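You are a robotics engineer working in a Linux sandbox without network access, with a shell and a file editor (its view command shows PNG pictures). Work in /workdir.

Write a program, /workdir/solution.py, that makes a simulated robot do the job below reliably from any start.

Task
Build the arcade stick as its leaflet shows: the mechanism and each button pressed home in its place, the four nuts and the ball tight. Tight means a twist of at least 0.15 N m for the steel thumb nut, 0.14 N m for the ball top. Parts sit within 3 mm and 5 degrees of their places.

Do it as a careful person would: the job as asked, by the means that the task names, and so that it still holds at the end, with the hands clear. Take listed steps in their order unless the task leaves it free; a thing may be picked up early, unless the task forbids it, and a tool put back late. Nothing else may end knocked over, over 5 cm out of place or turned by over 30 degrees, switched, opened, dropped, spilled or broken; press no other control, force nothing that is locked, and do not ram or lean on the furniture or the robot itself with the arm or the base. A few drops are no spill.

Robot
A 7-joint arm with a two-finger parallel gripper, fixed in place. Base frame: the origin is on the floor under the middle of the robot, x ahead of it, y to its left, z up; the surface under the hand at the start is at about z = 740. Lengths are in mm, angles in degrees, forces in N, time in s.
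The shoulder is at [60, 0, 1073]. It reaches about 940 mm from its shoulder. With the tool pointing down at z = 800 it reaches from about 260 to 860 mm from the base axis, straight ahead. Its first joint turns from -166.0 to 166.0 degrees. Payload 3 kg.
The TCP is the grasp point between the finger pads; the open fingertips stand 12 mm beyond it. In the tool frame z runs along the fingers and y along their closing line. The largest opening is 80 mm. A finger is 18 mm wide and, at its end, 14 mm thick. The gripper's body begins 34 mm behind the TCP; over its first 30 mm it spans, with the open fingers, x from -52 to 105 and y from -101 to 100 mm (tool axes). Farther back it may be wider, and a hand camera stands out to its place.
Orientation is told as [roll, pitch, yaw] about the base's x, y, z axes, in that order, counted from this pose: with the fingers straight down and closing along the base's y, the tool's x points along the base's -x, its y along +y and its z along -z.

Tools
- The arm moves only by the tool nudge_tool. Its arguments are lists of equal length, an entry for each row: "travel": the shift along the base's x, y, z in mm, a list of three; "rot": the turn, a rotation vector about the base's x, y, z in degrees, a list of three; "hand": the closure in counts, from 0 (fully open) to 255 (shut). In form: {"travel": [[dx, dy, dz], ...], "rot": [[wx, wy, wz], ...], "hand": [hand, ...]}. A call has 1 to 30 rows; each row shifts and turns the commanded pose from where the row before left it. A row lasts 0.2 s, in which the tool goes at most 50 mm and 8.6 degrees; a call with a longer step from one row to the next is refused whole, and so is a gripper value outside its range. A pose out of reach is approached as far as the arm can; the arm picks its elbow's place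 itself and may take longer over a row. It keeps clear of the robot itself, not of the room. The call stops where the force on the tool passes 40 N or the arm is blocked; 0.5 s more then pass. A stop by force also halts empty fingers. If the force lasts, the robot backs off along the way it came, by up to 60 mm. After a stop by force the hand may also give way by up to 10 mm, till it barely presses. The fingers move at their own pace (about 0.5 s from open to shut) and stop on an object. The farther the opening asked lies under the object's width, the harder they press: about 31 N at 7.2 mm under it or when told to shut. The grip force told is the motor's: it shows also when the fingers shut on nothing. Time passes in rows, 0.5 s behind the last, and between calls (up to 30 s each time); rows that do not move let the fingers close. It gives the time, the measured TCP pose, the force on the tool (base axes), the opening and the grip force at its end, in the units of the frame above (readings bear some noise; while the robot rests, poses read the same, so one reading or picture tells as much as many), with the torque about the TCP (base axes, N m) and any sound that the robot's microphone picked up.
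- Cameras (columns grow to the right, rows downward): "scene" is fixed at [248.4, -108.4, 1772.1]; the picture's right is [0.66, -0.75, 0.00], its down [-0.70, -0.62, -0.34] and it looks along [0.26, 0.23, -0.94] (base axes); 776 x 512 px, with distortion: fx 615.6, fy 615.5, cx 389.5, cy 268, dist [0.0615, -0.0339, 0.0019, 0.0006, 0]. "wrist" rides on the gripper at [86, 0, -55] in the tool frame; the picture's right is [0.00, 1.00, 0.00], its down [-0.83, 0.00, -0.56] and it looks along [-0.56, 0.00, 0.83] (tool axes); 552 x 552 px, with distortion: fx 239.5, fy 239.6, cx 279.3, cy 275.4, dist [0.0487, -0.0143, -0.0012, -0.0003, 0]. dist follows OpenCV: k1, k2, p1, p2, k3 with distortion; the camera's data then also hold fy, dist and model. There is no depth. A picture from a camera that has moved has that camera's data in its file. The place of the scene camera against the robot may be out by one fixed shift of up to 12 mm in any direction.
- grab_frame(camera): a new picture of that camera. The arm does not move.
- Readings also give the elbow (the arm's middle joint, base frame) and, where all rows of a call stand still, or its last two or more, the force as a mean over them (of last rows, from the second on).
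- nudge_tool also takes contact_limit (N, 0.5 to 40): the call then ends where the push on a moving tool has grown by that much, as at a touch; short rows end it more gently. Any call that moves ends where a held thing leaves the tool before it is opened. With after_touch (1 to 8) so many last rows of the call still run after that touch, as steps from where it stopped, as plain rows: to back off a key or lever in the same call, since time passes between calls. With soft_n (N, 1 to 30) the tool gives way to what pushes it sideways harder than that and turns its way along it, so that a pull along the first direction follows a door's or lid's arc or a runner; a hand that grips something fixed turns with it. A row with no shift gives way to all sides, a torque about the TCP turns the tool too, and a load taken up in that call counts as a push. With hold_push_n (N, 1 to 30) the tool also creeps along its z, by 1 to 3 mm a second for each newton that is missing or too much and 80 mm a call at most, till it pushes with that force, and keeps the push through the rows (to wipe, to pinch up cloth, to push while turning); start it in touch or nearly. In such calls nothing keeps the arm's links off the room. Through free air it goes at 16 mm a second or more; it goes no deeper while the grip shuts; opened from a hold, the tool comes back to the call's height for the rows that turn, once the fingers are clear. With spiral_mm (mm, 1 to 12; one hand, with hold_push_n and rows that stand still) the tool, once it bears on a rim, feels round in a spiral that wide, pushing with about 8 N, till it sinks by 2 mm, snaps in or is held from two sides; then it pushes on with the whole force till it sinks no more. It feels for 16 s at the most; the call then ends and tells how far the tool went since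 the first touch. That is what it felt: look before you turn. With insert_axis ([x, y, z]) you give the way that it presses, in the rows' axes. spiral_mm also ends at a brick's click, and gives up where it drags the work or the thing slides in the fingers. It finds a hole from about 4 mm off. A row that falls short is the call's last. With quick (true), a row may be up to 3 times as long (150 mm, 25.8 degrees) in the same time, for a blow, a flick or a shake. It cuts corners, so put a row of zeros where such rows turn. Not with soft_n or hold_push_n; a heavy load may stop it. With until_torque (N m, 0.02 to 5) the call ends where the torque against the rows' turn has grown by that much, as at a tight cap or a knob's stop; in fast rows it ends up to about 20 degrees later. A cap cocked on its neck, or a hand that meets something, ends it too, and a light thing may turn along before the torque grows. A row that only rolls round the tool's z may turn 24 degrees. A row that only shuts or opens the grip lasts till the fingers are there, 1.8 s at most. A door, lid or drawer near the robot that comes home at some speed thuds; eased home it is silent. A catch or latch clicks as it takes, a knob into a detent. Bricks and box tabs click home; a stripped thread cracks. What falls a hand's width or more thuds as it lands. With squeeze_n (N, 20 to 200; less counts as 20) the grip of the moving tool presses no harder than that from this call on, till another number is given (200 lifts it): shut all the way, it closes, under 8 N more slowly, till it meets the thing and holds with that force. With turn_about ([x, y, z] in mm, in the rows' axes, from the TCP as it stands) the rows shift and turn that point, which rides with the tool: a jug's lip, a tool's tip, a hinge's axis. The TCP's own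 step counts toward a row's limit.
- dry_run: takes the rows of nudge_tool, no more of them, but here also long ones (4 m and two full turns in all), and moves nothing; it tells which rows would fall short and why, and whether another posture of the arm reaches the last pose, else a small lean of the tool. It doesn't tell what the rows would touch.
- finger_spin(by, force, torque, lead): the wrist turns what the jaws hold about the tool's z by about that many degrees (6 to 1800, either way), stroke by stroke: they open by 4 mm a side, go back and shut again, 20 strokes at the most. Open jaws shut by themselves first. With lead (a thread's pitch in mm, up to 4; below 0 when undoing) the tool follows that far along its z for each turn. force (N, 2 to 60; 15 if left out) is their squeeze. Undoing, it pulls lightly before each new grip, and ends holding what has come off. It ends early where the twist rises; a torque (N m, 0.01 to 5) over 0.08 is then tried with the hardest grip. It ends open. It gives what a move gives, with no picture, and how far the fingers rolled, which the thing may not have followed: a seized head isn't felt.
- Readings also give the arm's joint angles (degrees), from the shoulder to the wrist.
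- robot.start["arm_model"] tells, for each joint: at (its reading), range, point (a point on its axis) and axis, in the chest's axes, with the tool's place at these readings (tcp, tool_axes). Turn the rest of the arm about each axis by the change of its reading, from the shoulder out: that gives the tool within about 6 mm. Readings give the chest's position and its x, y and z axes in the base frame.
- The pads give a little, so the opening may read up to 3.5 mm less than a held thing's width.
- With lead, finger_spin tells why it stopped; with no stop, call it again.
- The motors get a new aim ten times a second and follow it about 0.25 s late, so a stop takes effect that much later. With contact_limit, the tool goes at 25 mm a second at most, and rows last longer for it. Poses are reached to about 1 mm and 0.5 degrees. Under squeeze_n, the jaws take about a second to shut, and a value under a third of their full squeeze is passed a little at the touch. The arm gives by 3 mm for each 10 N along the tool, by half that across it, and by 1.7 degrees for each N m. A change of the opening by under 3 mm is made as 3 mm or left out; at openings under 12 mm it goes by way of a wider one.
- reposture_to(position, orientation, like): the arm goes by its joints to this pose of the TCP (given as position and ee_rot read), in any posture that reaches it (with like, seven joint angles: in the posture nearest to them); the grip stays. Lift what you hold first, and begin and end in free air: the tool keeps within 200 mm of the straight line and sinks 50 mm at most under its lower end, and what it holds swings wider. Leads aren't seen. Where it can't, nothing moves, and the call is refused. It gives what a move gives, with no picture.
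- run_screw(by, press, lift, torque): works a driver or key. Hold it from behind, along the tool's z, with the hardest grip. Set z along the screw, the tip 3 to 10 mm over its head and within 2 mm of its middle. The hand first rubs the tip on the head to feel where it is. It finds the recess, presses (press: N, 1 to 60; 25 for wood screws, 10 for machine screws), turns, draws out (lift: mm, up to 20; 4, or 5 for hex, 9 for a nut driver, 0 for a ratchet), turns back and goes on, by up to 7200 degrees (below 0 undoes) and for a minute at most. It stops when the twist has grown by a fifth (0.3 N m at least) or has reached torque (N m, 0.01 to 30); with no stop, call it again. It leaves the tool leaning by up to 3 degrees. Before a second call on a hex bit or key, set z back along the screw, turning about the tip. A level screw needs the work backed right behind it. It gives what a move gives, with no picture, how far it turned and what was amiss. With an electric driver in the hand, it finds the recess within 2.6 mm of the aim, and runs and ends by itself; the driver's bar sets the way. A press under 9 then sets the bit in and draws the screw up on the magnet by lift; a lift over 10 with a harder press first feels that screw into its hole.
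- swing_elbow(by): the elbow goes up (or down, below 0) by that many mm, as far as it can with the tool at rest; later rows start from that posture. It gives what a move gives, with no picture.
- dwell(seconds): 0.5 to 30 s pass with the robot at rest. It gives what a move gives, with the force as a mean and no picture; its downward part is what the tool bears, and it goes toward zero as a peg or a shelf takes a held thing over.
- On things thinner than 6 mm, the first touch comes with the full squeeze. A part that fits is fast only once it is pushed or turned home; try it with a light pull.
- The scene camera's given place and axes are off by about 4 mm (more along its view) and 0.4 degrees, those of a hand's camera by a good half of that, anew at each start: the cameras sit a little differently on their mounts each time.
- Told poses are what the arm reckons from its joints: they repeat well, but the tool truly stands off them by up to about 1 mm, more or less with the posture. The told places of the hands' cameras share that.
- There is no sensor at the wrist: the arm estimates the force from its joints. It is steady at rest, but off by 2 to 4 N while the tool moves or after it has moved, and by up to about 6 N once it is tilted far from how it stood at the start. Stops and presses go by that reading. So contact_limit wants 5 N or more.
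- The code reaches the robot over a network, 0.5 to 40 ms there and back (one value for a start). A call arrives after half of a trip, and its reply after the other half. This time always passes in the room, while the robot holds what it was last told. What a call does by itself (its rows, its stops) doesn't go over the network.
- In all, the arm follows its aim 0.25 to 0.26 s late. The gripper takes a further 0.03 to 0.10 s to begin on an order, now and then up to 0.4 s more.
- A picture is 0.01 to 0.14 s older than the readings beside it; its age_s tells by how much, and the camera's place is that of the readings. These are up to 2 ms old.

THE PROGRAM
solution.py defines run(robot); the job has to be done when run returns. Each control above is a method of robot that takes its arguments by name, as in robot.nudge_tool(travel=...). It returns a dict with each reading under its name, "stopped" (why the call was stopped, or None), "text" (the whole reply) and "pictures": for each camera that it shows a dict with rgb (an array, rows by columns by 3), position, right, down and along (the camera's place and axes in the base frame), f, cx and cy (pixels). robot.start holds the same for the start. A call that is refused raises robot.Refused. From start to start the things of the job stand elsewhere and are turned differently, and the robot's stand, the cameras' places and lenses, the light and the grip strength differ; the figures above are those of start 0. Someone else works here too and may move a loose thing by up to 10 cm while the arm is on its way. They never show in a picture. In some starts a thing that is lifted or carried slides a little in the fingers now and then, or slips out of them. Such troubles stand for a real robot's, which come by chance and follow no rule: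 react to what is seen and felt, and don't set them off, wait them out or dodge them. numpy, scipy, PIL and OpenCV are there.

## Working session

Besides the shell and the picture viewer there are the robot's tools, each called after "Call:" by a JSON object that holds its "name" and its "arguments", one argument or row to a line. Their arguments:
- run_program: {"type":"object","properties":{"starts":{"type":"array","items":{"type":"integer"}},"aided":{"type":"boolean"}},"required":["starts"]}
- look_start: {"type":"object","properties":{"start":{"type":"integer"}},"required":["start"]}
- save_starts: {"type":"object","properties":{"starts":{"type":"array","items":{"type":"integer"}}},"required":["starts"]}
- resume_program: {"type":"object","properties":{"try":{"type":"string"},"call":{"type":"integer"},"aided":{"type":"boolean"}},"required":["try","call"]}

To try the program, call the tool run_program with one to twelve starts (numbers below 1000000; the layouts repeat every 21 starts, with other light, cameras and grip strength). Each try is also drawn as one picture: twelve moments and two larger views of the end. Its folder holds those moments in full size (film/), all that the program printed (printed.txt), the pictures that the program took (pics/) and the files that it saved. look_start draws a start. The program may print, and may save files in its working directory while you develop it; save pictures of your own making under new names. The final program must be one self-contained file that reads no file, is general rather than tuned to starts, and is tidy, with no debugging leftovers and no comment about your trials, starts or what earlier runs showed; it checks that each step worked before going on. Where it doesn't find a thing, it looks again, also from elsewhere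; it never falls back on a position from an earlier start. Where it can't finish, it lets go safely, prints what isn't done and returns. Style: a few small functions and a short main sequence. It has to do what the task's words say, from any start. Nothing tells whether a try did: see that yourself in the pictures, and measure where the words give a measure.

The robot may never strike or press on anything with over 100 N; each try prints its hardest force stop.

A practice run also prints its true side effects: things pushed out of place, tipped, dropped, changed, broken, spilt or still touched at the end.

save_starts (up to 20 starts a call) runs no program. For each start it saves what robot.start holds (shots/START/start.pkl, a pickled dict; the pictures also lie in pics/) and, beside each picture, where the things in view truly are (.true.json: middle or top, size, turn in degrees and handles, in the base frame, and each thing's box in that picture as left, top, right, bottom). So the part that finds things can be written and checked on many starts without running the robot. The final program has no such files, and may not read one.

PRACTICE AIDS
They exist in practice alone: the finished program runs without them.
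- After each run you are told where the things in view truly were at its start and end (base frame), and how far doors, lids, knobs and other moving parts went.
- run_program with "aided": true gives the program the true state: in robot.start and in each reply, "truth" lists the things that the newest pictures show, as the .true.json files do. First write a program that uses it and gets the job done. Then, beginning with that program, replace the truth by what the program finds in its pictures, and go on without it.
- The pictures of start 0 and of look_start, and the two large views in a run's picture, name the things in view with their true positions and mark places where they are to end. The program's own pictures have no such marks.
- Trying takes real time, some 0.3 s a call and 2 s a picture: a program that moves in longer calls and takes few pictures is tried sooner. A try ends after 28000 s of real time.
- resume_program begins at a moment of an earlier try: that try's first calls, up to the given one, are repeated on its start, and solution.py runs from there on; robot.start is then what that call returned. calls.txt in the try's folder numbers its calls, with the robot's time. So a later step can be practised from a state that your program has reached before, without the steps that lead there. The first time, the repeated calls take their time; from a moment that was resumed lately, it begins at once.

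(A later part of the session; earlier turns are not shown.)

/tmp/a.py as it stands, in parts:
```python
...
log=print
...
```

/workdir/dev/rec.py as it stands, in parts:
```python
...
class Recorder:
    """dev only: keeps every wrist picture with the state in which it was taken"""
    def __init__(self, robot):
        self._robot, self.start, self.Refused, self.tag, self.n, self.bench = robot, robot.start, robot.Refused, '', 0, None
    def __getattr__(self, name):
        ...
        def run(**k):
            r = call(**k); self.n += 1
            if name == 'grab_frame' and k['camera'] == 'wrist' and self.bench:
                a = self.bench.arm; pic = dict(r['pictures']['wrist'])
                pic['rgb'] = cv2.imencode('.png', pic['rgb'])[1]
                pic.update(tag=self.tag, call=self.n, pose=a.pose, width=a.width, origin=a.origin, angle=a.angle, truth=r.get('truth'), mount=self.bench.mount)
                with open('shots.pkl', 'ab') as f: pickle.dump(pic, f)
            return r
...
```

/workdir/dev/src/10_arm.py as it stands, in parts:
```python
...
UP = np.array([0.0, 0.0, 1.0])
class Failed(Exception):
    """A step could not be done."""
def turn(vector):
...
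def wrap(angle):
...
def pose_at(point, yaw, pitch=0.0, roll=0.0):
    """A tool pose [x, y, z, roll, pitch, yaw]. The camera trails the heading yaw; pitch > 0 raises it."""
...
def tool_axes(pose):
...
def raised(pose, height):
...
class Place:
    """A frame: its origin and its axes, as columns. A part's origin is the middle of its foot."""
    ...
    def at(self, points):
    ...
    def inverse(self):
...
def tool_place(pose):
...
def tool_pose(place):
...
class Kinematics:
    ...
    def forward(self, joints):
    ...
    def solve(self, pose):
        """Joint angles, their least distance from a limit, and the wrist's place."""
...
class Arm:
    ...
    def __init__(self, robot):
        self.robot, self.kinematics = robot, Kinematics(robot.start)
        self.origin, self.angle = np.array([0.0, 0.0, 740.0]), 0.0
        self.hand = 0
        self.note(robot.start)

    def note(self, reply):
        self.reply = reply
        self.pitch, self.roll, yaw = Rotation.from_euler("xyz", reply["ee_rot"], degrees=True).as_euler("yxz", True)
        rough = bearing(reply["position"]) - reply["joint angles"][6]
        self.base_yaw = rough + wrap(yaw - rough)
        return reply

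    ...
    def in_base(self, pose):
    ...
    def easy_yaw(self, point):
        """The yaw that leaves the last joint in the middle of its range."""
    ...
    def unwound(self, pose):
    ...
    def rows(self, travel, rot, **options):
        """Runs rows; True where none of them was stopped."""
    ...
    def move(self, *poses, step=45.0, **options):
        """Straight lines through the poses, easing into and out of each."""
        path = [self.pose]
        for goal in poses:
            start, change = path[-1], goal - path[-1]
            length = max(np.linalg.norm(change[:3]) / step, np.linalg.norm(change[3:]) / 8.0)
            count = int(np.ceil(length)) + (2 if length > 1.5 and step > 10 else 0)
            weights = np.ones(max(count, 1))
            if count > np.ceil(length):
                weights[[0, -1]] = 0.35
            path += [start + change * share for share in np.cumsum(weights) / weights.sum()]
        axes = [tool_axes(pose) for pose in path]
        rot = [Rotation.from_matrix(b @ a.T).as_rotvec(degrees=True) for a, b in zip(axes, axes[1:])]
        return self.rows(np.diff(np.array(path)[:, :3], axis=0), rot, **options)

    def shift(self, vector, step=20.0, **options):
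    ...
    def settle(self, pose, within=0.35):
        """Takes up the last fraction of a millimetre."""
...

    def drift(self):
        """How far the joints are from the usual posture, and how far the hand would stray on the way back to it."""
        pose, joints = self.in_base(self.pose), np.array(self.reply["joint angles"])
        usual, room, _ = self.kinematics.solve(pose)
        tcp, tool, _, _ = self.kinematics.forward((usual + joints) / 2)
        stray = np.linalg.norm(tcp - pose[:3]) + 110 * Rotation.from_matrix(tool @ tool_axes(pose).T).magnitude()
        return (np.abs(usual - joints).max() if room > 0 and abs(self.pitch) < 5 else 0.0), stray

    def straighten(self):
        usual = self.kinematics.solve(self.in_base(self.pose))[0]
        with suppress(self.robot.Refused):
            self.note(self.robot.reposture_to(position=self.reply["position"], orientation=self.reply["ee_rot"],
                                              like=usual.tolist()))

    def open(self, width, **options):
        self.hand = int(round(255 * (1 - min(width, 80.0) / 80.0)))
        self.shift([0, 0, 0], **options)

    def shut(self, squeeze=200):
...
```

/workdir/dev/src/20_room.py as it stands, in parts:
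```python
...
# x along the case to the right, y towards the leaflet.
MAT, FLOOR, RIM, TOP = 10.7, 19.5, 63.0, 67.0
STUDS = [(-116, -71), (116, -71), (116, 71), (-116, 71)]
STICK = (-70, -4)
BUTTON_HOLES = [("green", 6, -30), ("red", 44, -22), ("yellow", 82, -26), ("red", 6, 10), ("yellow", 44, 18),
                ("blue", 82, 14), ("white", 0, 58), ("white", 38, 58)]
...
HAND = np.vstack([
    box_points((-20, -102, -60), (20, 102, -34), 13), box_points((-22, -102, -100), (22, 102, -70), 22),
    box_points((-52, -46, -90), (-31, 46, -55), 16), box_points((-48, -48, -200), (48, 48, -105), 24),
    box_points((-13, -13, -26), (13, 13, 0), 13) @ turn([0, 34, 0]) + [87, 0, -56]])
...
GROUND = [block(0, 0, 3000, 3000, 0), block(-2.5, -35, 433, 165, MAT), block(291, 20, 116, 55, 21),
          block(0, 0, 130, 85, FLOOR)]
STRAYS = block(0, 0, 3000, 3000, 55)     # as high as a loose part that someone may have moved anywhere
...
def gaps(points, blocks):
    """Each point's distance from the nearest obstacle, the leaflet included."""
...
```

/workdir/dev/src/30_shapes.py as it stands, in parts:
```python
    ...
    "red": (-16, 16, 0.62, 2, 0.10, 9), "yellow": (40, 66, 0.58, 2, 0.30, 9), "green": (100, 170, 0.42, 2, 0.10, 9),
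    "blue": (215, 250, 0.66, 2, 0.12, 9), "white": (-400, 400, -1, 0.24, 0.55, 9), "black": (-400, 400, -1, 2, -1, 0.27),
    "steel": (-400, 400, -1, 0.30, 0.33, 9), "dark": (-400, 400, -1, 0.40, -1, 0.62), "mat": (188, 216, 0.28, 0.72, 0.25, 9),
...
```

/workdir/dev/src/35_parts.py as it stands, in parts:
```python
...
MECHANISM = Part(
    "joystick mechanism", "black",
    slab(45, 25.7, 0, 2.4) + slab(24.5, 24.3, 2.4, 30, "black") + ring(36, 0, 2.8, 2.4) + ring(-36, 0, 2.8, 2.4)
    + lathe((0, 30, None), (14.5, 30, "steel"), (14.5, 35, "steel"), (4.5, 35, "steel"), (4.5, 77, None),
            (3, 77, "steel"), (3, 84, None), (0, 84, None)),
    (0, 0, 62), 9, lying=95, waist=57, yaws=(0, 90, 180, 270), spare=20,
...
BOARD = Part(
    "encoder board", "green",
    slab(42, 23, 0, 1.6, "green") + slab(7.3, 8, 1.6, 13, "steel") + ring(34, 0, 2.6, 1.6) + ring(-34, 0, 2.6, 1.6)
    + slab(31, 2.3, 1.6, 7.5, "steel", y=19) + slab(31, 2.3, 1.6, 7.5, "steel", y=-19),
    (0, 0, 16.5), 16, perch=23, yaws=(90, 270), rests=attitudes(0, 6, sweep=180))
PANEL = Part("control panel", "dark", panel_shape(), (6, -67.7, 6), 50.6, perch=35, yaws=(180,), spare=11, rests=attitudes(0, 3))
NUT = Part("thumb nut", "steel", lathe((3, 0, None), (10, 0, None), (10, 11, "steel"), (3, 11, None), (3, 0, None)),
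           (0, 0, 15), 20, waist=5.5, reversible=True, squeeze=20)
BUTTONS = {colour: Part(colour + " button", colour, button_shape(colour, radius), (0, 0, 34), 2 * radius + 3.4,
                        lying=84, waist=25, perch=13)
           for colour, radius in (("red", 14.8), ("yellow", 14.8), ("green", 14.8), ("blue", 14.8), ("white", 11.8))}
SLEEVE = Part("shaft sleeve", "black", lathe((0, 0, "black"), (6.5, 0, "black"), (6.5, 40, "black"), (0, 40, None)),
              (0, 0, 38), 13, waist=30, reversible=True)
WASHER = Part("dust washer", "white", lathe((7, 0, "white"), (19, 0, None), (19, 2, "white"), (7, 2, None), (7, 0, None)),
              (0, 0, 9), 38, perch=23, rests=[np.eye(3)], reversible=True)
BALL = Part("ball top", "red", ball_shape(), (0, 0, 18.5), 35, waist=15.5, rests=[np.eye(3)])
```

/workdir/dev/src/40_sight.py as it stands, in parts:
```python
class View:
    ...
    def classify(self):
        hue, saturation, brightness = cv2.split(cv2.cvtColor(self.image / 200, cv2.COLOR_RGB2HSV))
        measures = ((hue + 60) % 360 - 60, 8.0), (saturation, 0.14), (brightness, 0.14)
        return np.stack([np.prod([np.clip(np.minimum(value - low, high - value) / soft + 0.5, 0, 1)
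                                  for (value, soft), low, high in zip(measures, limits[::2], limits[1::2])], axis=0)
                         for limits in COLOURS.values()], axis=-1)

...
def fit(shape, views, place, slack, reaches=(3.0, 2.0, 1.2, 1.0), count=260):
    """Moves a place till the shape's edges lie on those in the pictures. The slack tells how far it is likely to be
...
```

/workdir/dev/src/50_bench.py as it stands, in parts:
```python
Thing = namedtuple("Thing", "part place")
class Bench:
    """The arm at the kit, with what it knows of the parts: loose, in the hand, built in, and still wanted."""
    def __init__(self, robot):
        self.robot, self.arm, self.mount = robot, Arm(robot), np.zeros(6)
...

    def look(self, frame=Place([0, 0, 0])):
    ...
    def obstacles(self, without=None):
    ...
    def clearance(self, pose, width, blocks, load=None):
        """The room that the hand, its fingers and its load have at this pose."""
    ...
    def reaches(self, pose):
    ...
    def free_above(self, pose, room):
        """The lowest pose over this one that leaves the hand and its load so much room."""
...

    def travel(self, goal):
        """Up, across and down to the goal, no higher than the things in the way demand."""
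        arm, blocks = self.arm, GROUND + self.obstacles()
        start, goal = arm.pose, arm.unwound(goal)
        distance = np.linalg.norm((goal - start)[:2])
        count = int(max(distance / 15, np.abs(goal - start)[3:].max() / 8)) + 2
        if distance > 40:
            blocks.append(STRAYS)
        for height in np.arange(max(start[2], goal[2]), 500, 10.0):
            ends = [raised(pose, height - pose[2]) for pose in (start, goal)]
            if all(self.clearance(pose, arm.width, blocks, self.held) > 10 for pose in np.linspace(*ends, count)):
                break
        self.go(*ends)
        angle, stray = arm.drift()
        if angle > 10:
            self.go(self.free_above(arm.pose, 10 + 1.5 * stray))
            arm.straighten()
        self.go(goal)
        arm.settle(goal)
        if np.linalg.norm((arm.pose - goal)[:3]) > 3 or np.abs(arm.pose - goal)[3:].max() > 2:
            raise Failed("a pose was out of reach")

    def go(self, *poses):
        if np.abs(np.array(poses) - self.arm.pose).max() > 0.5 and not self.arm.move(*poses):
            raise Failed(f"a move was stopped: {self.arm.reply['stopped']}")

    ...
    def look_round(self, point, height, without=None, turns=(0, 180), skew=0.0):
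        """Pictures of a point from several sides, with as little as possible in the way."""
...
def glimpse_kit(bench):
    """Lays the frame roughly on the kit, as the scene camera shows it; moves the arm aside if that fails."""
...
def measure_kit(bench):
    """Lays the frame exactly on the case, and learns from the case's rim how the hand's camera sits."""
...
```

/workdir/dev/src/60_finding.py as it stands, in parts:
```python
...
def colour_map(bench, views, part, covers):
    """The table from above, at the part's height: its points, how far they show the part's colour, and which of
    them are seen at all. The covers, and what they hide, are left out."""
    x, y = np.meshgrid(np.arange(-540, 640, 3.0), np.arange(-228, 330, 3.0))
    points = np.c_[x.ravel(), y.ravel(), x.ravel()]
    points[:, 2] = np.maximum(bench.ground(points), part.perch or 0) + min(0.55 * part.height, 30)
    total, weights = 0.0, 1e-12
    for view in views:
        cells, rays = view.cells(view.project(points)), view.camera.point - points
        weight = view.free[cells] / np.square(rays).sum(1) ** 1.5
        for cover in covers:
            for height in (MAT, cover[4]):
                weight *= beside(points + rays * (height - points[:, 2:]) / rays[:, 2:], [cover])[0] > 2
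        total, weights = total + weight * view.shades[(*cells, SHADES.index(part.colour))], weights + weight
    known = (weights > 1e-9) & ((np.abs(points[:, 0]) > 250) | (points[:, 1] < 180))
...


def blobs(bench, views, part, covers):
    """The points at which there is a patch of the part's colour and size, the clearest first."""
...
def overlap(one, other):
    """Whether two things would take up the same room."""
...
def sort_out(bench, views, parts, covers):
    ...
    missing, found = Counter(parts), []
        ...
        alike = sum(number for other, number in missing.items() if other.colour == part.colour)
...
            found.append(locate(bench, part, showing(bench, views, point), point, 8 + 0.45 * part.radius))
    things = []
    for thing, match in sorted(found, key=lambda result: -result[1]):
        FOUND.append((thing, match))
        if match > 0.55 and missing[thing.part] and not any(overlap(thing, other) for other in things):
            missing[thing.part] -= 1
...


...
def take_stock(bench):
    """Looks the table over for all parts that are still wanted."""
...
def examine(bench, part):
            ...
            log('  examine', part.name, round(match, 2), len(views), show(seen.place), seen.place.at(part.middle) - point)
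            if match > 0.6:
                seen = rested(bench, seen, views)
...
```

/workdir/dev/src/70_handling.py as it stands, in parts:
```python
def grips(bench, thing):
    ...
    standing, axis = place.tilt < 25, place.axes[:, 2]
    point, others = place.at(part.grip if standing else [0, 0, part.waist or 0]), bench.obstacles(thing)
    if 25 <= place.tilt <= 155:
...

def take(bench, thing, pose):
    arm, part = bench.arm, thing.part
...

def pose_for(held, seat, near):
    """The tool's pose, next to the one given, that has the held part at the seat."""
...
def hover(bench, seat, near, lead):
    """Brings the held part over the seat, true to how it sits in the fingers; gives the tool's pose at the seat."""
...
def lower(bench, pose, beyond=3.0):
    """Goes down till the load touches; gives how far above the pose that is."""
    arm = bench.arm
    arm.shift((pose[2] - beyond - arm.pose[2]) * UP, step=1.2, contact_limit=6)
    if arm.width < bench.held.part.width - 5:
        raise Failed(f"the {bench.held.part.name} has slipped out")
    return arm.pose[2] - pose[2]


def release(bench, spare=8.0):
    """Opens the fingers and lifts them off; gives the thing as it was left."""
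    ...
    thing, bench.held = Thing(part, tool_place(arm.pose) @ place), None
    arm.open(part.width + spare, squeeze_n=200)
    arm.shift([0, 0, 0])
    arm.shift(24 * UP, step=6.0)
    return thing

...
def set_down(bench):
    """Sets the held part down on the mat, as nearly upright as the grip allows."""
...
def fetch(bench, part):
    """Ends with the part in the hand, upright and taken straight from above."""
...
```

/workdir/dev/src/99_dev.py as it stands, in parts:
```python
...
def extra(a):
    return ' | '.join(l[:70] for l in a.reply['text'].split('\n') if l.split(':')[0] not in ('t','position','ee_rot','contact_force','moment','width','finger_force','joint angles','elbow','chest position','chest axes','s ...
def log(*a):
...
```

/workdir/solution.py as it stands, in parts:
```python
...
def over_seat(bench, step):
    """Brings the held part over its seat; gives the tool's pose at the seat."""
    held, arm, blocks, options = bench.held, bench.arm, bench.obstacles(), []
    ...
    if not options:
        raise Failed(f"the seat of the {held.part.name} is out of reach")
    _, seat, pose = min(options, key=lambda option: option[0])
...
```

View /tmp/v.png

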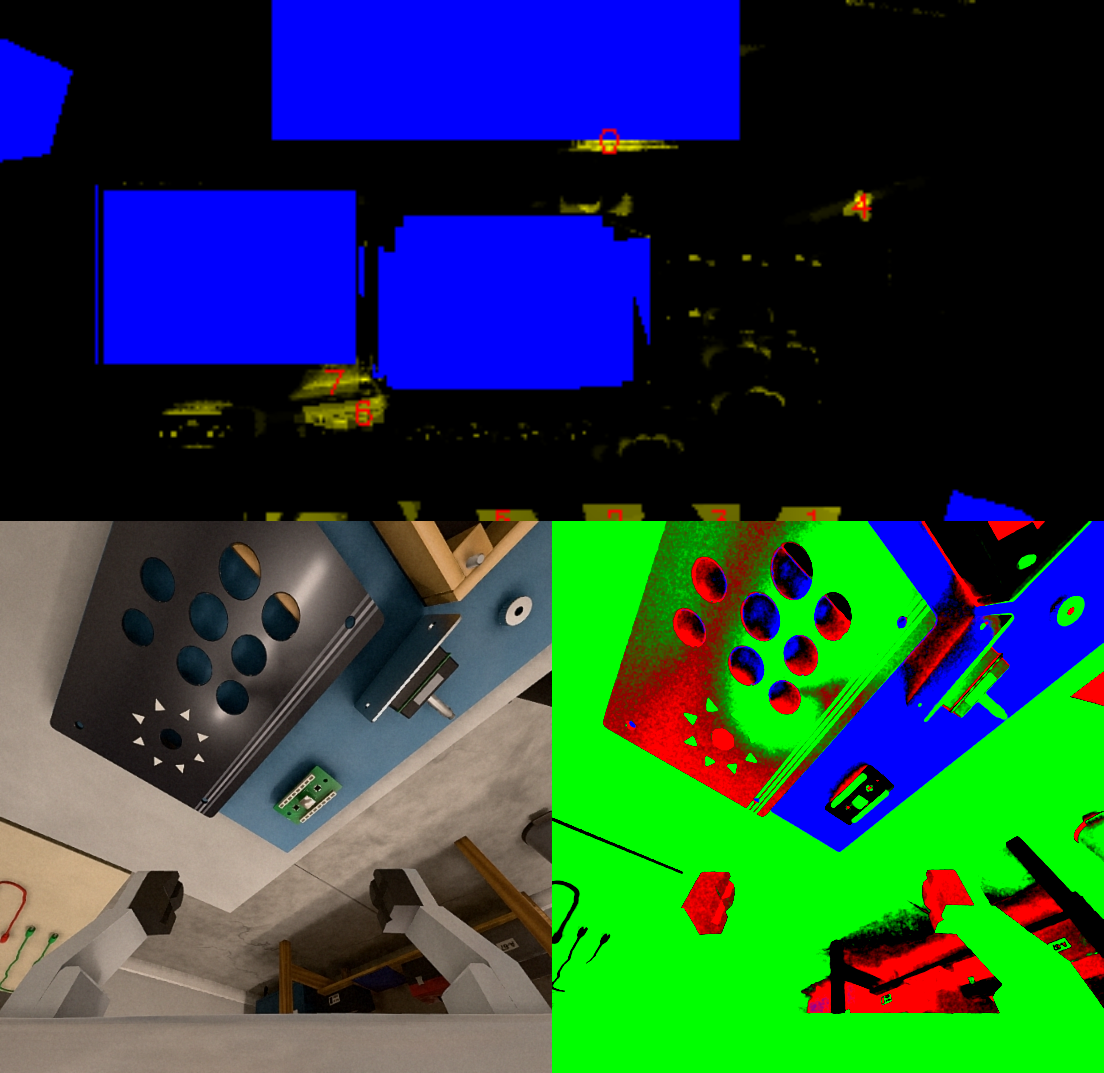

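```bash
cd /workdir && python3 - <<'E'
p='dev/src/30_shapes.py'; s=open(p).read()
s=s.replace('"black": (-400, 400, -1, 2, -1, 0.27)','"black": (-400, 400, -1, 0.52, -1, 0.44)')
open(p,'w').write(s)

p='dev/src/40_sight.py'; s=open(p).read()
s=s.replace("(saturation, 0.14), (brightness, 0.14)","(saturation * np.minimum(1, brightness / 0.2), 0.14), (brightness, 0.14)")
open(p,'w').write(s)

p='dev/src/60_finding.py'; s=open(p).read()
s=s.replace('''        for cover in covers:
            for height in (MAT, cover[4]):
''','''        weight *= points[:, 1] - rays[:, 1] * points[:, 2] / rays[:, 2] > FRONT
        for cover in covers:
            for height in (MAT, cover[4]):
''').replace("np.arange(-228, 330, 3.0)","np.arange(FRONT, 330, 3.0)")
s=s.replace("    things = []\n    for thing, match in sorted","    things, taken = [], [thing for thing in bench.built if not thing.part.yaws]\n    for thing, match in sorted")
s=s.replace("if match > 0.55 and missing[thing.part] and not any(overlap(thing, other) for other in things):","if match > 0.64 and missing[thing.part] and not any(overlap(thing, other) for other in things + taken):")
s=s.replace('''        for point in islice(blobs(bench, views, part, covers), alike + 3):''','''        alike += sum(thing.part.colour == part.colour for thing in bench.built)
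        for point in islice(blobs(bench, views, part, covers), alike + 3):''')
s=s.replace("if match > 0.6:","if match > 0.62:")
open(p,'w').write(s)

p='dev/src/20_room.py'; s=open(p).read()
s=s.replace("MAT, FLOOR, RIM, TOP = 10.7, 19.5, 63.0, 67.0\n","MAT, FLOOR, RIM, TOP = 10.7, 19.5, 63.0, 67.0\nFRONT = -230.0      # the table's edge\n")
open(p,'w').write(s)

p='dev/src/10_arm.py'; s=open(p).read()
a=s.index('    def drift(self):'); b=s.index('    def open(self')
s=s[:a]+'''    def drift(self):
        """How far the joints are from the usual posture, and how far the hand would stray on the way back to it."""
        pose, joints = self.in_base(self.pose), np.array(self.reply["joint angles"])
        usual = self.kinematics.solve(pose)[0]
        tcp, tool, _, _ = self.kinematics.forward((usual + joints) / 2)
        stray = np.linalg.norm(tcp - pose[:3]) + 110 * Rotation.from_matrix(tool @ tool_axes(pose).T).magnitude()
        return np.abs(usual - joints).max(), stray

    def swivel(self, pose):
        """Turns the upright tool on the spot, and goes back to the usual posture as it does."""
        pose = self.in_base(pose)
        joints, room, _ = self.kinematics.solve(pose)
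        if room > 0:
            with suppress(self.robot.Refused):
                self.note(self.robot.reposture_to(position=pose[:3].tolist(), orientation=[0.0, 0.0, wrap(pose[5])],
                                                  like=joints.tolist()))

'''+s[b:]
s=s.replace("        self.hand = 0\n","        self.hand, self.heard = 0, []\n")
s=s.replace("        self.reply = reply\n","        self.reply = reply\n        self.heard += re.findall(r\"snap|pop|crack|thud\", \"\".join(re.findall(r\"heard:.*\", reply.get(\"text\", \"\"))))\n")
s="import re\n"+s
open(p,'w').write(s)

p='dev/src/50_bench.py'; s=open(p).read()
a=s.index('    def travel(self, goal):'); b=s.index('    def go(self')
s=s[:a]+'''    def crossing(self, *poses):
        """The poses, raised to the least height at which the hand gets along them."""
        blocks = GROUND + self.obstacles() + [STRAYS] * int(np.linalg.norm((poses[-1] - poses[0])[:2]) > 40)
        way = np.vstack([np.linspace(a, b, int(max(np.linalg.norm((b - a)[:2]) / 15, np.abs(b - a)[3:].max() / 8)) + 2)
                         for a, b in zip(poses, poses[1:])])
        height = way[:, 2].max()
        for pose in way:
            while self.clearance(raised(pose, height - pose[2]), self.arm.width, blocks, self.held) < 10 and height < 500:
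                height += 8
        return [raised(pose, height - pose[2]) for pose in poses]

    def travel(self, goal):
        """Up, across and down to the goal, no higher than the things in the way demand."""
        arm, start, goal = self.arm, self.arm.pose, self.arm.unwound(goal)
        upright = np.abs(goal[3:5]).max() < 5
        swivel = upright and abs(start[4]) < 5 and abs(goal[5] - start[5]) > 50
        carried = np.r_[goal[:5], start[5] + arm.easy_yaw(goal) - arm.easy_yaw(start)] if swivel else goal
        above_start, across, above_goal = self.crossing(start, carried, goal)
        self.go(above_start, across)
        angle, stray = arm.drift()
        if swivel or (upright and angle > 12):
            if stray > 3:
                self.go(self.free_above(arm.pose, 10 + 1.5 * stray))
            arm.swivel(raised(above_goal, arm.pose[2] - above_goal[2]))
        self.go(above_goal, goal)
        if np.linalg.norm((arm.pose - goal)[:3]) > 3 or np.abs(arm.pose - goal)[3:].max() > 2:
            arm.settle(goal)
        if np.linalg.norm((arm.pose - goal)[:3]) > 3 or np.abs(arm.pose - goal)[3:].max() > 2:
            raise Failed("a pose was out of reach")

'''+s[b:]
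s=s.replace("if np.abs(np.array(poses) - self.arm.pose).max() > 0.5 and","if np.abs(np.array(poses) - self.arm.pose).max() > 1 and")
s=s.replace("self.loose, self.held, self.built, self.wanted = [], None, [], [step.part for step in STEPS]","self.loose, self.held, self.built, self.wanted = [], None, [], [step.part for step in STEPS]\n        self.as_seen = None     # where the camera saw the held part in the hand")
open(p,'w').write(s)

p='dev/src/10_arm.py'; s=open(p).read()
s=s.replace('''            count = int(np.ceil(length)) + (2 if length > 1.5 and step > 10 else 0)
''','''            if np.abs(change).max() < 1 and goal is not poses[-1]:
                continue
            count = int(np.ceil(length)) + (2 if length > 1.5 and step > 10 else 0)
''')
open(p,'w').write(s)

p='dev/src/70_handling.py'; s=open(p).read()
a=s.index('def take(bench'); b=s.index('def pose_for')
s=s[:a]+'''def grip_point(thing):
    return thing.place.at(thing.part.grip if thing.place.tilt < 25 else [0, 0, thing.part.waist or 0])


def take(bench, thing, pose):
    """Grips the thing and lifts it a little."""
    arm, part, pose = bench.arm, thing.part, bench.arm.unwound(pose)
    arm.open(part.width + part.spare)
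    above = bench.free_above(pose, 10)
    bench.travel(above)
    arm.settle(above, 0.6)
    if not arm.move(pose, step=3.5, contact_limit=8):
        raise Failed(f"the fingers met something on their way to the {part.name}")
    arm.settle(pose)
    to_tool = tool_place(arm.pose).inverse()
    if not -5 < arm.shut(part.squeeze) - part.width < 2:
        raise Failed(f"the fingers missed the {part.name}")
    bench.held = Thing(part, Place([0, -to_tool.at(grip_point(thing))[1], 0]) @ to_tool @ thing.place)
    bench.loose = [other for other in bench.loose if other is not thing]
    bench.as_seen, match = see_held(bench, bench.held.place)
    note_held(bench, 'taken', match, bench.held.place, bench.as_seen)
    if not arm.shift(16 * UP, step=4.0, contact_limit=20):
        raise Failed(f"the {part.name} did not come up")


def see_held(bench, place):
    views = [bench.look(tool_place(bench.arm.pose))]
    return fit(bench.held.part.shape, views, place, (2, 0.5, 1, 0.7, 2.5, 2))[:2]


def check_held(bench):
    if bench.arm.width < bench.held.part.width - 5:
        raise Failed(f"the {bench.held.part.name} has slipped out")


def measure_held(bench):
    """Looks whether the part has slid in the fingers."""
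    check_held(bench)
    part, place = bench.held
    seen, match = see_held(bench, bench.as_seen)
    note_held(bench, 'held', match, bench.as_seen, seen)
    if np.linalg.norm(seen.at(part.body) - bench.as_seen.at(part.body), axis=1).mean() > 1.2:
        log('   SLID')
        bench.held, bench.as_seen = Thing(part, seen @ bench.as_seen.inverse() @ place), seen


'''+s[b:]
s=s.replace('''    if arm.width < bench.held.part.width - 5:
        raise Failed(f"the {bench.held.part.name} has slipped out")
    return arm.pose''','''    check_held(bench)
    return arm.pose''')
s=s.replace("point, others = place.at(part.grip if standing else [0, 0, part.waist or 0]), bench.obstacles(thing)","point, others = grip_point(thing), bench.obstacles(thing)")
s=s.replace('''    arm.shift((pose[2] - beyond - arm.pose[2]) * UP, step=1.2, contact_limit=6)''','''    arm.shift((pose[2] - beyond - arm.pose[2]) * UP, step=1.5, contact_limit=6)''')
s=s.replace("    arm.shift([0, 0, 0])\n    arm.shift(24 * UP, step=6.0)\n    return thing","    arm.shift(24 * UP, step=6.0)\n    return thing")
open(p,'w').write(s)
E
cat >> dev/src/99_dev.py <<'E'
def note_held(bench, what, match, old, new):
    part, truth = bench.held.part, ''
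    if getattr(bench.robot, 'truth', None):
        want = (bench.arm.table @ tool_place(bench.arm.pose) @ bench.held.place).at([0, 0, part.height / 2])
        t = min(bench.robot.truth, key=lambda t: np.linalg.norm(t['centre'] - want))
        if np.linalg.norm(t['centre'] - want) < 25:
            truth = f"true {(t['centre'] - want) @ bench.arm.frame @ tool_axes(bench.arm.pose)} T{t['tilt']}/{(tool_place(bench.arm.pose) @ bench.held.place).tilt:.0f}"
    log('   ' + what, round(match, 2), new.at(part.middle) - old.at(part.middle), np.degrees(Rotation.from_matrix(new.axes @ old.axes.T).as_rotvec()), 'w', bench.arm.width, truth)
E
cat > dev/src/80_job.py <<'E'


def over_seat(bench, step):
    """Brings the held part over its seat; gives the tool's pose at the seat."""
    held, arm, blocks, options = bench.held, bench.arm, bench.obstacles(), []
    for angle in range(0, 360, 180 if held.part.yaws else 15) if held.part is not PANEL else [0]:
        seat = step.seat @ Place([0, 0, 0], turn(angle * UP))
        pose = arm.unwound(tool_pose(seat @ held.place.inverse()))
        room = gaps(tool_place(pose).at(HAND), blocks).min()
        if bench.reaches(pose):
            options.append((0.05 * abs(pose[5] - arm.easy_yaw(pose)) - min(room, 15), seat, pose))
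    if not options:
        raise Failed(f"the seat of the {held.part.name} is out of reach")
    _, seat, pose = min(options, key=lambda option: option[0])
    return hover(bench, seat, pose, step.lead)


def push(arm, force, rows=8, **options):
    arm.rows(np.zeros((rows, 3)), np.zeros((rows, 3)), hold_push_n=force, **options)
    log('   push', arm.pose[:3], arm.reply['contact_force'], extra(arm))


def put_in(bench, step):
    """Lowers the held part into its seat, feeling round for the way in if it lands on something, and lets go."""
    arm, pose = bench.arm, over_seat(bench, step)
    for spiral in (2, 4, None):
        height = lower(bench, raised(pose, step.short))
        log('   lowered', round(height + step.short, 1), arm.pose[:2] - pose[:2], arm.reply['contact_force'], arm.reply['stopped'] is not None)
        if height < 2.5:
            return release(bench)
        if spiral:
            push(arm, 9, spiral_mm=spiral)
    raise Failed(f"the {step.part.name} did not go into its seat")


def press_home(bench, step):
    """Presses on the part's top with the shut fingers; True if it is felt to be home."""
    arm, home = bench.arm, step.seat.at([0, 0, step.part.height + 12])
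    arm.shut()
    yaw = arm.pose[5] if np.linalg.norm((arm.pose[:3] - home)[:2]) < 10 else arm.easy_yaw(home)
    bench.travel(pose_at(home + 16 * UP, yaw))
    arm.shift(-19 * UP, step=2.0, contact_limit=6)
    sounds = len(arm.heard)
    for force in (22, 30):
        if "snap" not in arm.heard[sounds:]:
            push(arm, force)
    height = arm.pose[2] - home[2]
    arm.shift(24 * UP, step=6.0)
    return abs(height) < (2.5 if "snap" in arm.heard[sounds:] else 0.9)


def screw_tight(bench, step):
    """Runs the part down its thread and tightens it with the hardest grip; True if the twist was felt to rise."""
    arm, part, tight = bench.arm, step.part, False
    arm.open(part.width + 8)
    pose = pose_at(step.seat.at(part.grip) + 3 * UP, arm.pose[5])
    bench.travel(pose)
    arm.settle(pose)
    for _ in range(4):
        arm.note(bench.robot.finger_spin(by=1800, force=15, torque=0.2, lead=1.0))
        log('   spin', arm.pose[:3], extra(arm))
        if arm.reply["stopped"]:
            tight = True
            break
    pose = pose_at(step.seat.at(part.grip), arm.pose[5])
    arm.settle(pose)
    arm.note(bench.robot.finger_spin(by=120, force=60, torque=0.3))
    log('   last', arm.pose[:3], extra(arm))
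    arm.open(part.width + part.spare, squeeze_n=200)
    arm.shift(24 * UP, step=6.0)
    return True


# lead: the height over its seat from which a part is lowered; short: how far over it the fingers may let go.
Step = namedtuple("Step", "part seat lead short fasten")
STEPS = [Step(MECHANISM, Place([*STICK, FLOOR - 0.8], turn(90 * UP)), 20, 1, press_home),
         Step(BOARD, Place([48, 0, 24.5]), 16, 0, None),
         Step(PANEL, Place([0, 0, RIM]), 48, 0, None),
         *[Step(NUT, Place([x, y, TOP]), 15, 5, screw_tight) for x, y in STUDS],
         *[Step(BUTTONS[colour], Place([x, y, TOP - 25]), 33, 15, press_home) for colour, x, y in BUTTON_HOLES],
         Step(SLEEVE, Place([*STICK, 55]), 55, 0, None),
         Step(WASHER, Place([*STICK, TOP]), 44, 7, None),
         Step(BALL, Place([*STICK, 96.5]), 14, 3.5, screw_tight)]


def at_seat(bench, step):
    """The part as it shows at its seat, or None."""
    part, seat = step.part, step.seat
    views = bench.look_round(seat.at(part.middle), 70 + part.radius / 2 + part.height / 2)
    fits = [fit(part.shape, views, Place(rise * UP) @ seat, (2, 2, 3, 3, 3, 3)) for rise in (0, 4, 8)]
    place, match, _ = max(fits, key=lambda result: result[1])
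    log('  at seat', round(match, 2), place.point - seat.point, round(place.tilt, 1), round(wrap(place.yaw - seat.yaw), 1))
    return Thing(part, place) if match > 0.55 else None


def recover(bench):
    """After a mishap: backs off, and frees the hand."""
    arm = bench.arm
    if bench.held and arm.width > bench.held.part.width - 5:
        bench.go(bench.free_above(raised(arm.pose, 20), 10))
        set_down(bench)
    else:
        bench.held = None
        arm.shift(30 * UP, step=6.0)
        arm.open(80)


def build_in(bench, step):
    placed = False
    for _ in range(5):
        try:
            if not placed:
                fetch(bench, step.part)
                put_in(bench, step)
            fast = step.fasten(bench, step) if step.fasten else True
        except Failed as trouble:
            log('  TROUBLE', trouble, bench.arm.pose, extra(bench.arm), bench.arm.width)
            recover(bench)
            take_stock(bench)
            placed = False
            continue
        thing = at_seat(bench, step)
        if thing and fast and np.linalg.norm(thing.place.point - step.seat.point) < 2.5:
            bench.built.append(Thing(step.part, step.seat))
            return bench.wanted.remove(step.part)
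        log('  NOT HOME', fast)
        placed = bool(thing and step.fasten)
        if not placed:
            take_stock(bench)
    raise Failed(f"the {step.part.name} could not be built in")


def run(robot):
    bench = Bench(robot)
    glimpse_kit(bench)
    measure_kit(bench)
    take_stock(bench)
    for step in STEPS:
        build_in(bench, step)
E
sed -i 's/^def release(bench, spare=8.0):/def release(bench):/; s/arm.open(part.width + spare, squeeze_n=200)/arm.open(part.width + 9, squeeze_n=200)/' dev/src/70_handling.py
python3 - <<'E'
p='/workdir/dev/rec.py'; s=open(p).read()
s=s.replace("            if name == 'grab_frame' and","            if r.get('truth'): self.truth = r['truth']\n            if 'heard:' in r.get('text', ''): log('   ~', name, re.findall(r'heard:.*', r['text']))\n            if name == 'grab_frame' and")
s=s.replace("self.n, self.bench = robot, robot.start, robot.Refused, '', 0, None","self.n, self.bench, self.truth = robot, robot.start, robot.Refused, '', 0, None, None")
s=s.replace("mount=self.bench.mount)","mount=self.bench.mount)\n                B = self.bench; pic['held'] = B.held and (B.held.part.name, B.held.place.point, B.held.place.axes); pic['loose'] = [(t.part.name, t.place.point, t.place.axes) for t in B.loose]")
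open(p,'w').write(s)
E
cat > /tmp/t.py <<'E'
def run(robot):
    import time, traceback
    robot = Recorder(robot); bench = robot.bench = Bench(robot); t0 = time.time(); k = -1
    try:
        robot.tag = 'kit'; glimpse_kit(bench); measure_kit(bench)
        log('kit', bench.arm.origin, round(bench.arm.angle, 2), np.round(bench.mount, 2).tolist())
        robot.tag = 'survey'; take_stock(bench)
        for k, step in enumerate(STEPS[:LAST]):
            log('step', k, step.part.name, 'call', robot.n, 't', bench.arm.reply['t'], 'wall', time.strftime('%H:%M:%S'), 'cpu', round(time.process_time())); robot.tag = f'{k}'
            build_in(bench, step)
        bench.arm.shift(60 * UP)
    except Exception as e:
        log('FAILED', traceback.format_exc(), bench.arm.pose, extra(bench.arm)); print('FAILED', k, e)
LAST = 3
E
python3 /tmp/a.py 017_start19 015_start3| grep -v "^[bgy]"; dev/build.sh dev/rec.py /tmp/t.py
```

```text
control panel *0.89:pane1.1 0.47:(444,416)
dust washer *1.04:wash1.7 0.62:(391,-13) 0.62:(319,-62) 0.58:(369,-220) 0.54:(268,-212) 0.49:(324,-211)
thumb nut *1.00:nut1.5 *0.98:nut1.2 *0.98:nut1.4 *0.96:nut1.5 0.86:(318,-61) 0.83:(388,-9)
shaft sleeve *0.98:slee0.7 0.68:(-177,-125) 0.61:(-143,-107) 0.54:(479,344) 0.53:(-178,114)
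white button *0.93:(388,-10) *0.87:(313,-66) 0.54:nut11.7 0.54:nut10.5 0.51:nut12.9 0.50:nut12.7
red button *0.88:butt1.1 0.84:top2.3 *0.84:butt0.7 0.36:(187,-21)
encoder board *0.86:boar2.7 0.86:boar2.7 0.46:butt17.7
joystick mechanism *0.83:mech0.7 0.50:(83,39) 0.47:(467,334) 0.47:(-163,87) 0.37:slee14.2
time 23.133212089538574
   ball votes 10.0
[489.36 -11.14  14.07] tilt 78.7 az -75 yaw 12.15 0.9478110029848986
control panel *0.87:pane0.5 0.44:(424,422)
dust washer *1.02:wash0.9 0.68:(114,163) 0.61:(394,-12) 0.60:(-399,-207) 0.57:(328,65) 0.51:(227,-219)
thumb nut *1.01:nut1.0 *1.00:nut0.7 *1.00:nut1.3 *1.00:nut1.2 0.78:(394,-7) 0.76:(342,54)
shaft sleeve *0.96:slee1.4 0.72:(97,184) 0.62:(145,182) 0.49:(-186,114) 0.44:(488,341)
white button *0.94:(388,-8) *0.92:(324,58) 0.68:boar7.1 0.56:nut12.3 0.46:nut12.6 0.46:nut12.6
red button *0.90:butt0.6 0.84:top3.1 *0.83:butt0.5
encoder board *0.86:boar1.1 0.86:boar1.1 0.40:(285,-10) 0.40:(-184,-151)
joystick mechanism *0.82:mech1.2 0.59:(87,207) 0.50:(428,333) 0.49:(170,-190) 0.48:(434,353)
time 23.1074435710907
   ball votes 71.3
[496.37 120.57  33.78] tilt 178.8 az 32 yaw -116.01 0.9259466284869977
```

```bash
cd /workdir; wc -l dev/src/*.py dev/*.py /tmp/t.py; cat dev/build.sh; cat /tmp/t.py; cat dev/rec.py
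```

```text
  236 dev/src/10_arm.py
   64 dev/src/20_room.py
  110 dev/src/30_shapes.py
  111 dev/src/35_parts.py
  140 dev/src/40_sight.py
  156 dev/src/50_bench.py
  148 dev/src/60_finding.py
  189 dev/src/70_handling.py
  139 dev/src/80_job.py
   17 dev/src/99_dev.py
   27 dev/base.py
   21 dev/exp.py
   82 dev/geo.py
   13 dev/mont.py
   21 dev/rec.py
   40 dev/see.py
   12 dev/truth.py
   24 dev/tune.py
   14 /tmp/t.py
 1564 total
#!/bin/bash
# usage: build.sh [test file]  (a test file overrides run)
cd /workdir; cat dev/src/*.py > solution.py; for f in "$@"; do cat $f >> solution.py; done; python3 -m py_compile solution.py
def run(robot):
    import time, traceback
    robot = Recorder(robot); bench = robot.bench = Bench(robot); t0 = time.time(); k = -1
    try:
        robot.tag = 'kit'; glimpse_kit(bench); measure_kit(bench)
        log('kit', bench.arm.origin, round(bench.arm.angle, 2), np.round(bench.mount, 2).tolist())
        robot.tag = 'survey'; take_stock(bench)
        for k, step in enumerate(STEPS[:LAST]):
            log('step', k, step.part.name, 'call', robot.n, 't', bench.arm.reply['t'], 'wall', time.strftime('%H:%M:%S'), 'cpu', round(time.process_time())); robot.tag = f'{k}'
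            build_in(bench, step)
        bench.arm.shift(60 * UP)
    except Exception as e:
        log('FAILED', traceback.format_exc(), bench.arm.pose, extra(bench.arm)); print('FAILED', k, e)
LAST = 3


import pickle
class Recorder:
    """dev only: keeps every wrist picture with the state in which it was taken"""
    def __init__(self, robot):
        self._robot, self.start, self.Refused, self.tag, self.n, self.bench, self.truth = robot, robot.start, robot.Refused, '', 0, None, None
    def __getattr__(self, name):
        call = getattr(self._robot, name)
        def run(**k):
            r = call(**k); self.n += 1
            if r.get('truth'): self.truth = r['truth']
            if 'heard:' in r.get('text', ''): log('   ~', name, re.findall(r'heard:.*', r['text']))
            if name == 'grab_frame' and k['camera'] == 'wrist' and self.bench:
                a = self.bench.arm; pic = dict(r['pictures']['wrist'])
                pic['rgb'] = cv2.imencode('.png', pic['rgb'])[1]
                pic.update(tag=self.tag, call=self.n, pose=a.pose, width=a.width, origin=a.origin, angle=a.angle, truth=r.get('truth'), mount=self.bench.mount)
                B = self.bench; pic['held'] = B.held and (B.held.part.name, B.held.place.point, B.held.place.axes); pic['loose'] = [(t.part.name, t.place.point, t.place.axes) for t in B.loose]
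                with open('shots.pkl', 'ab') as f: pickle.dump(pic, f)
            return r
        return run
```

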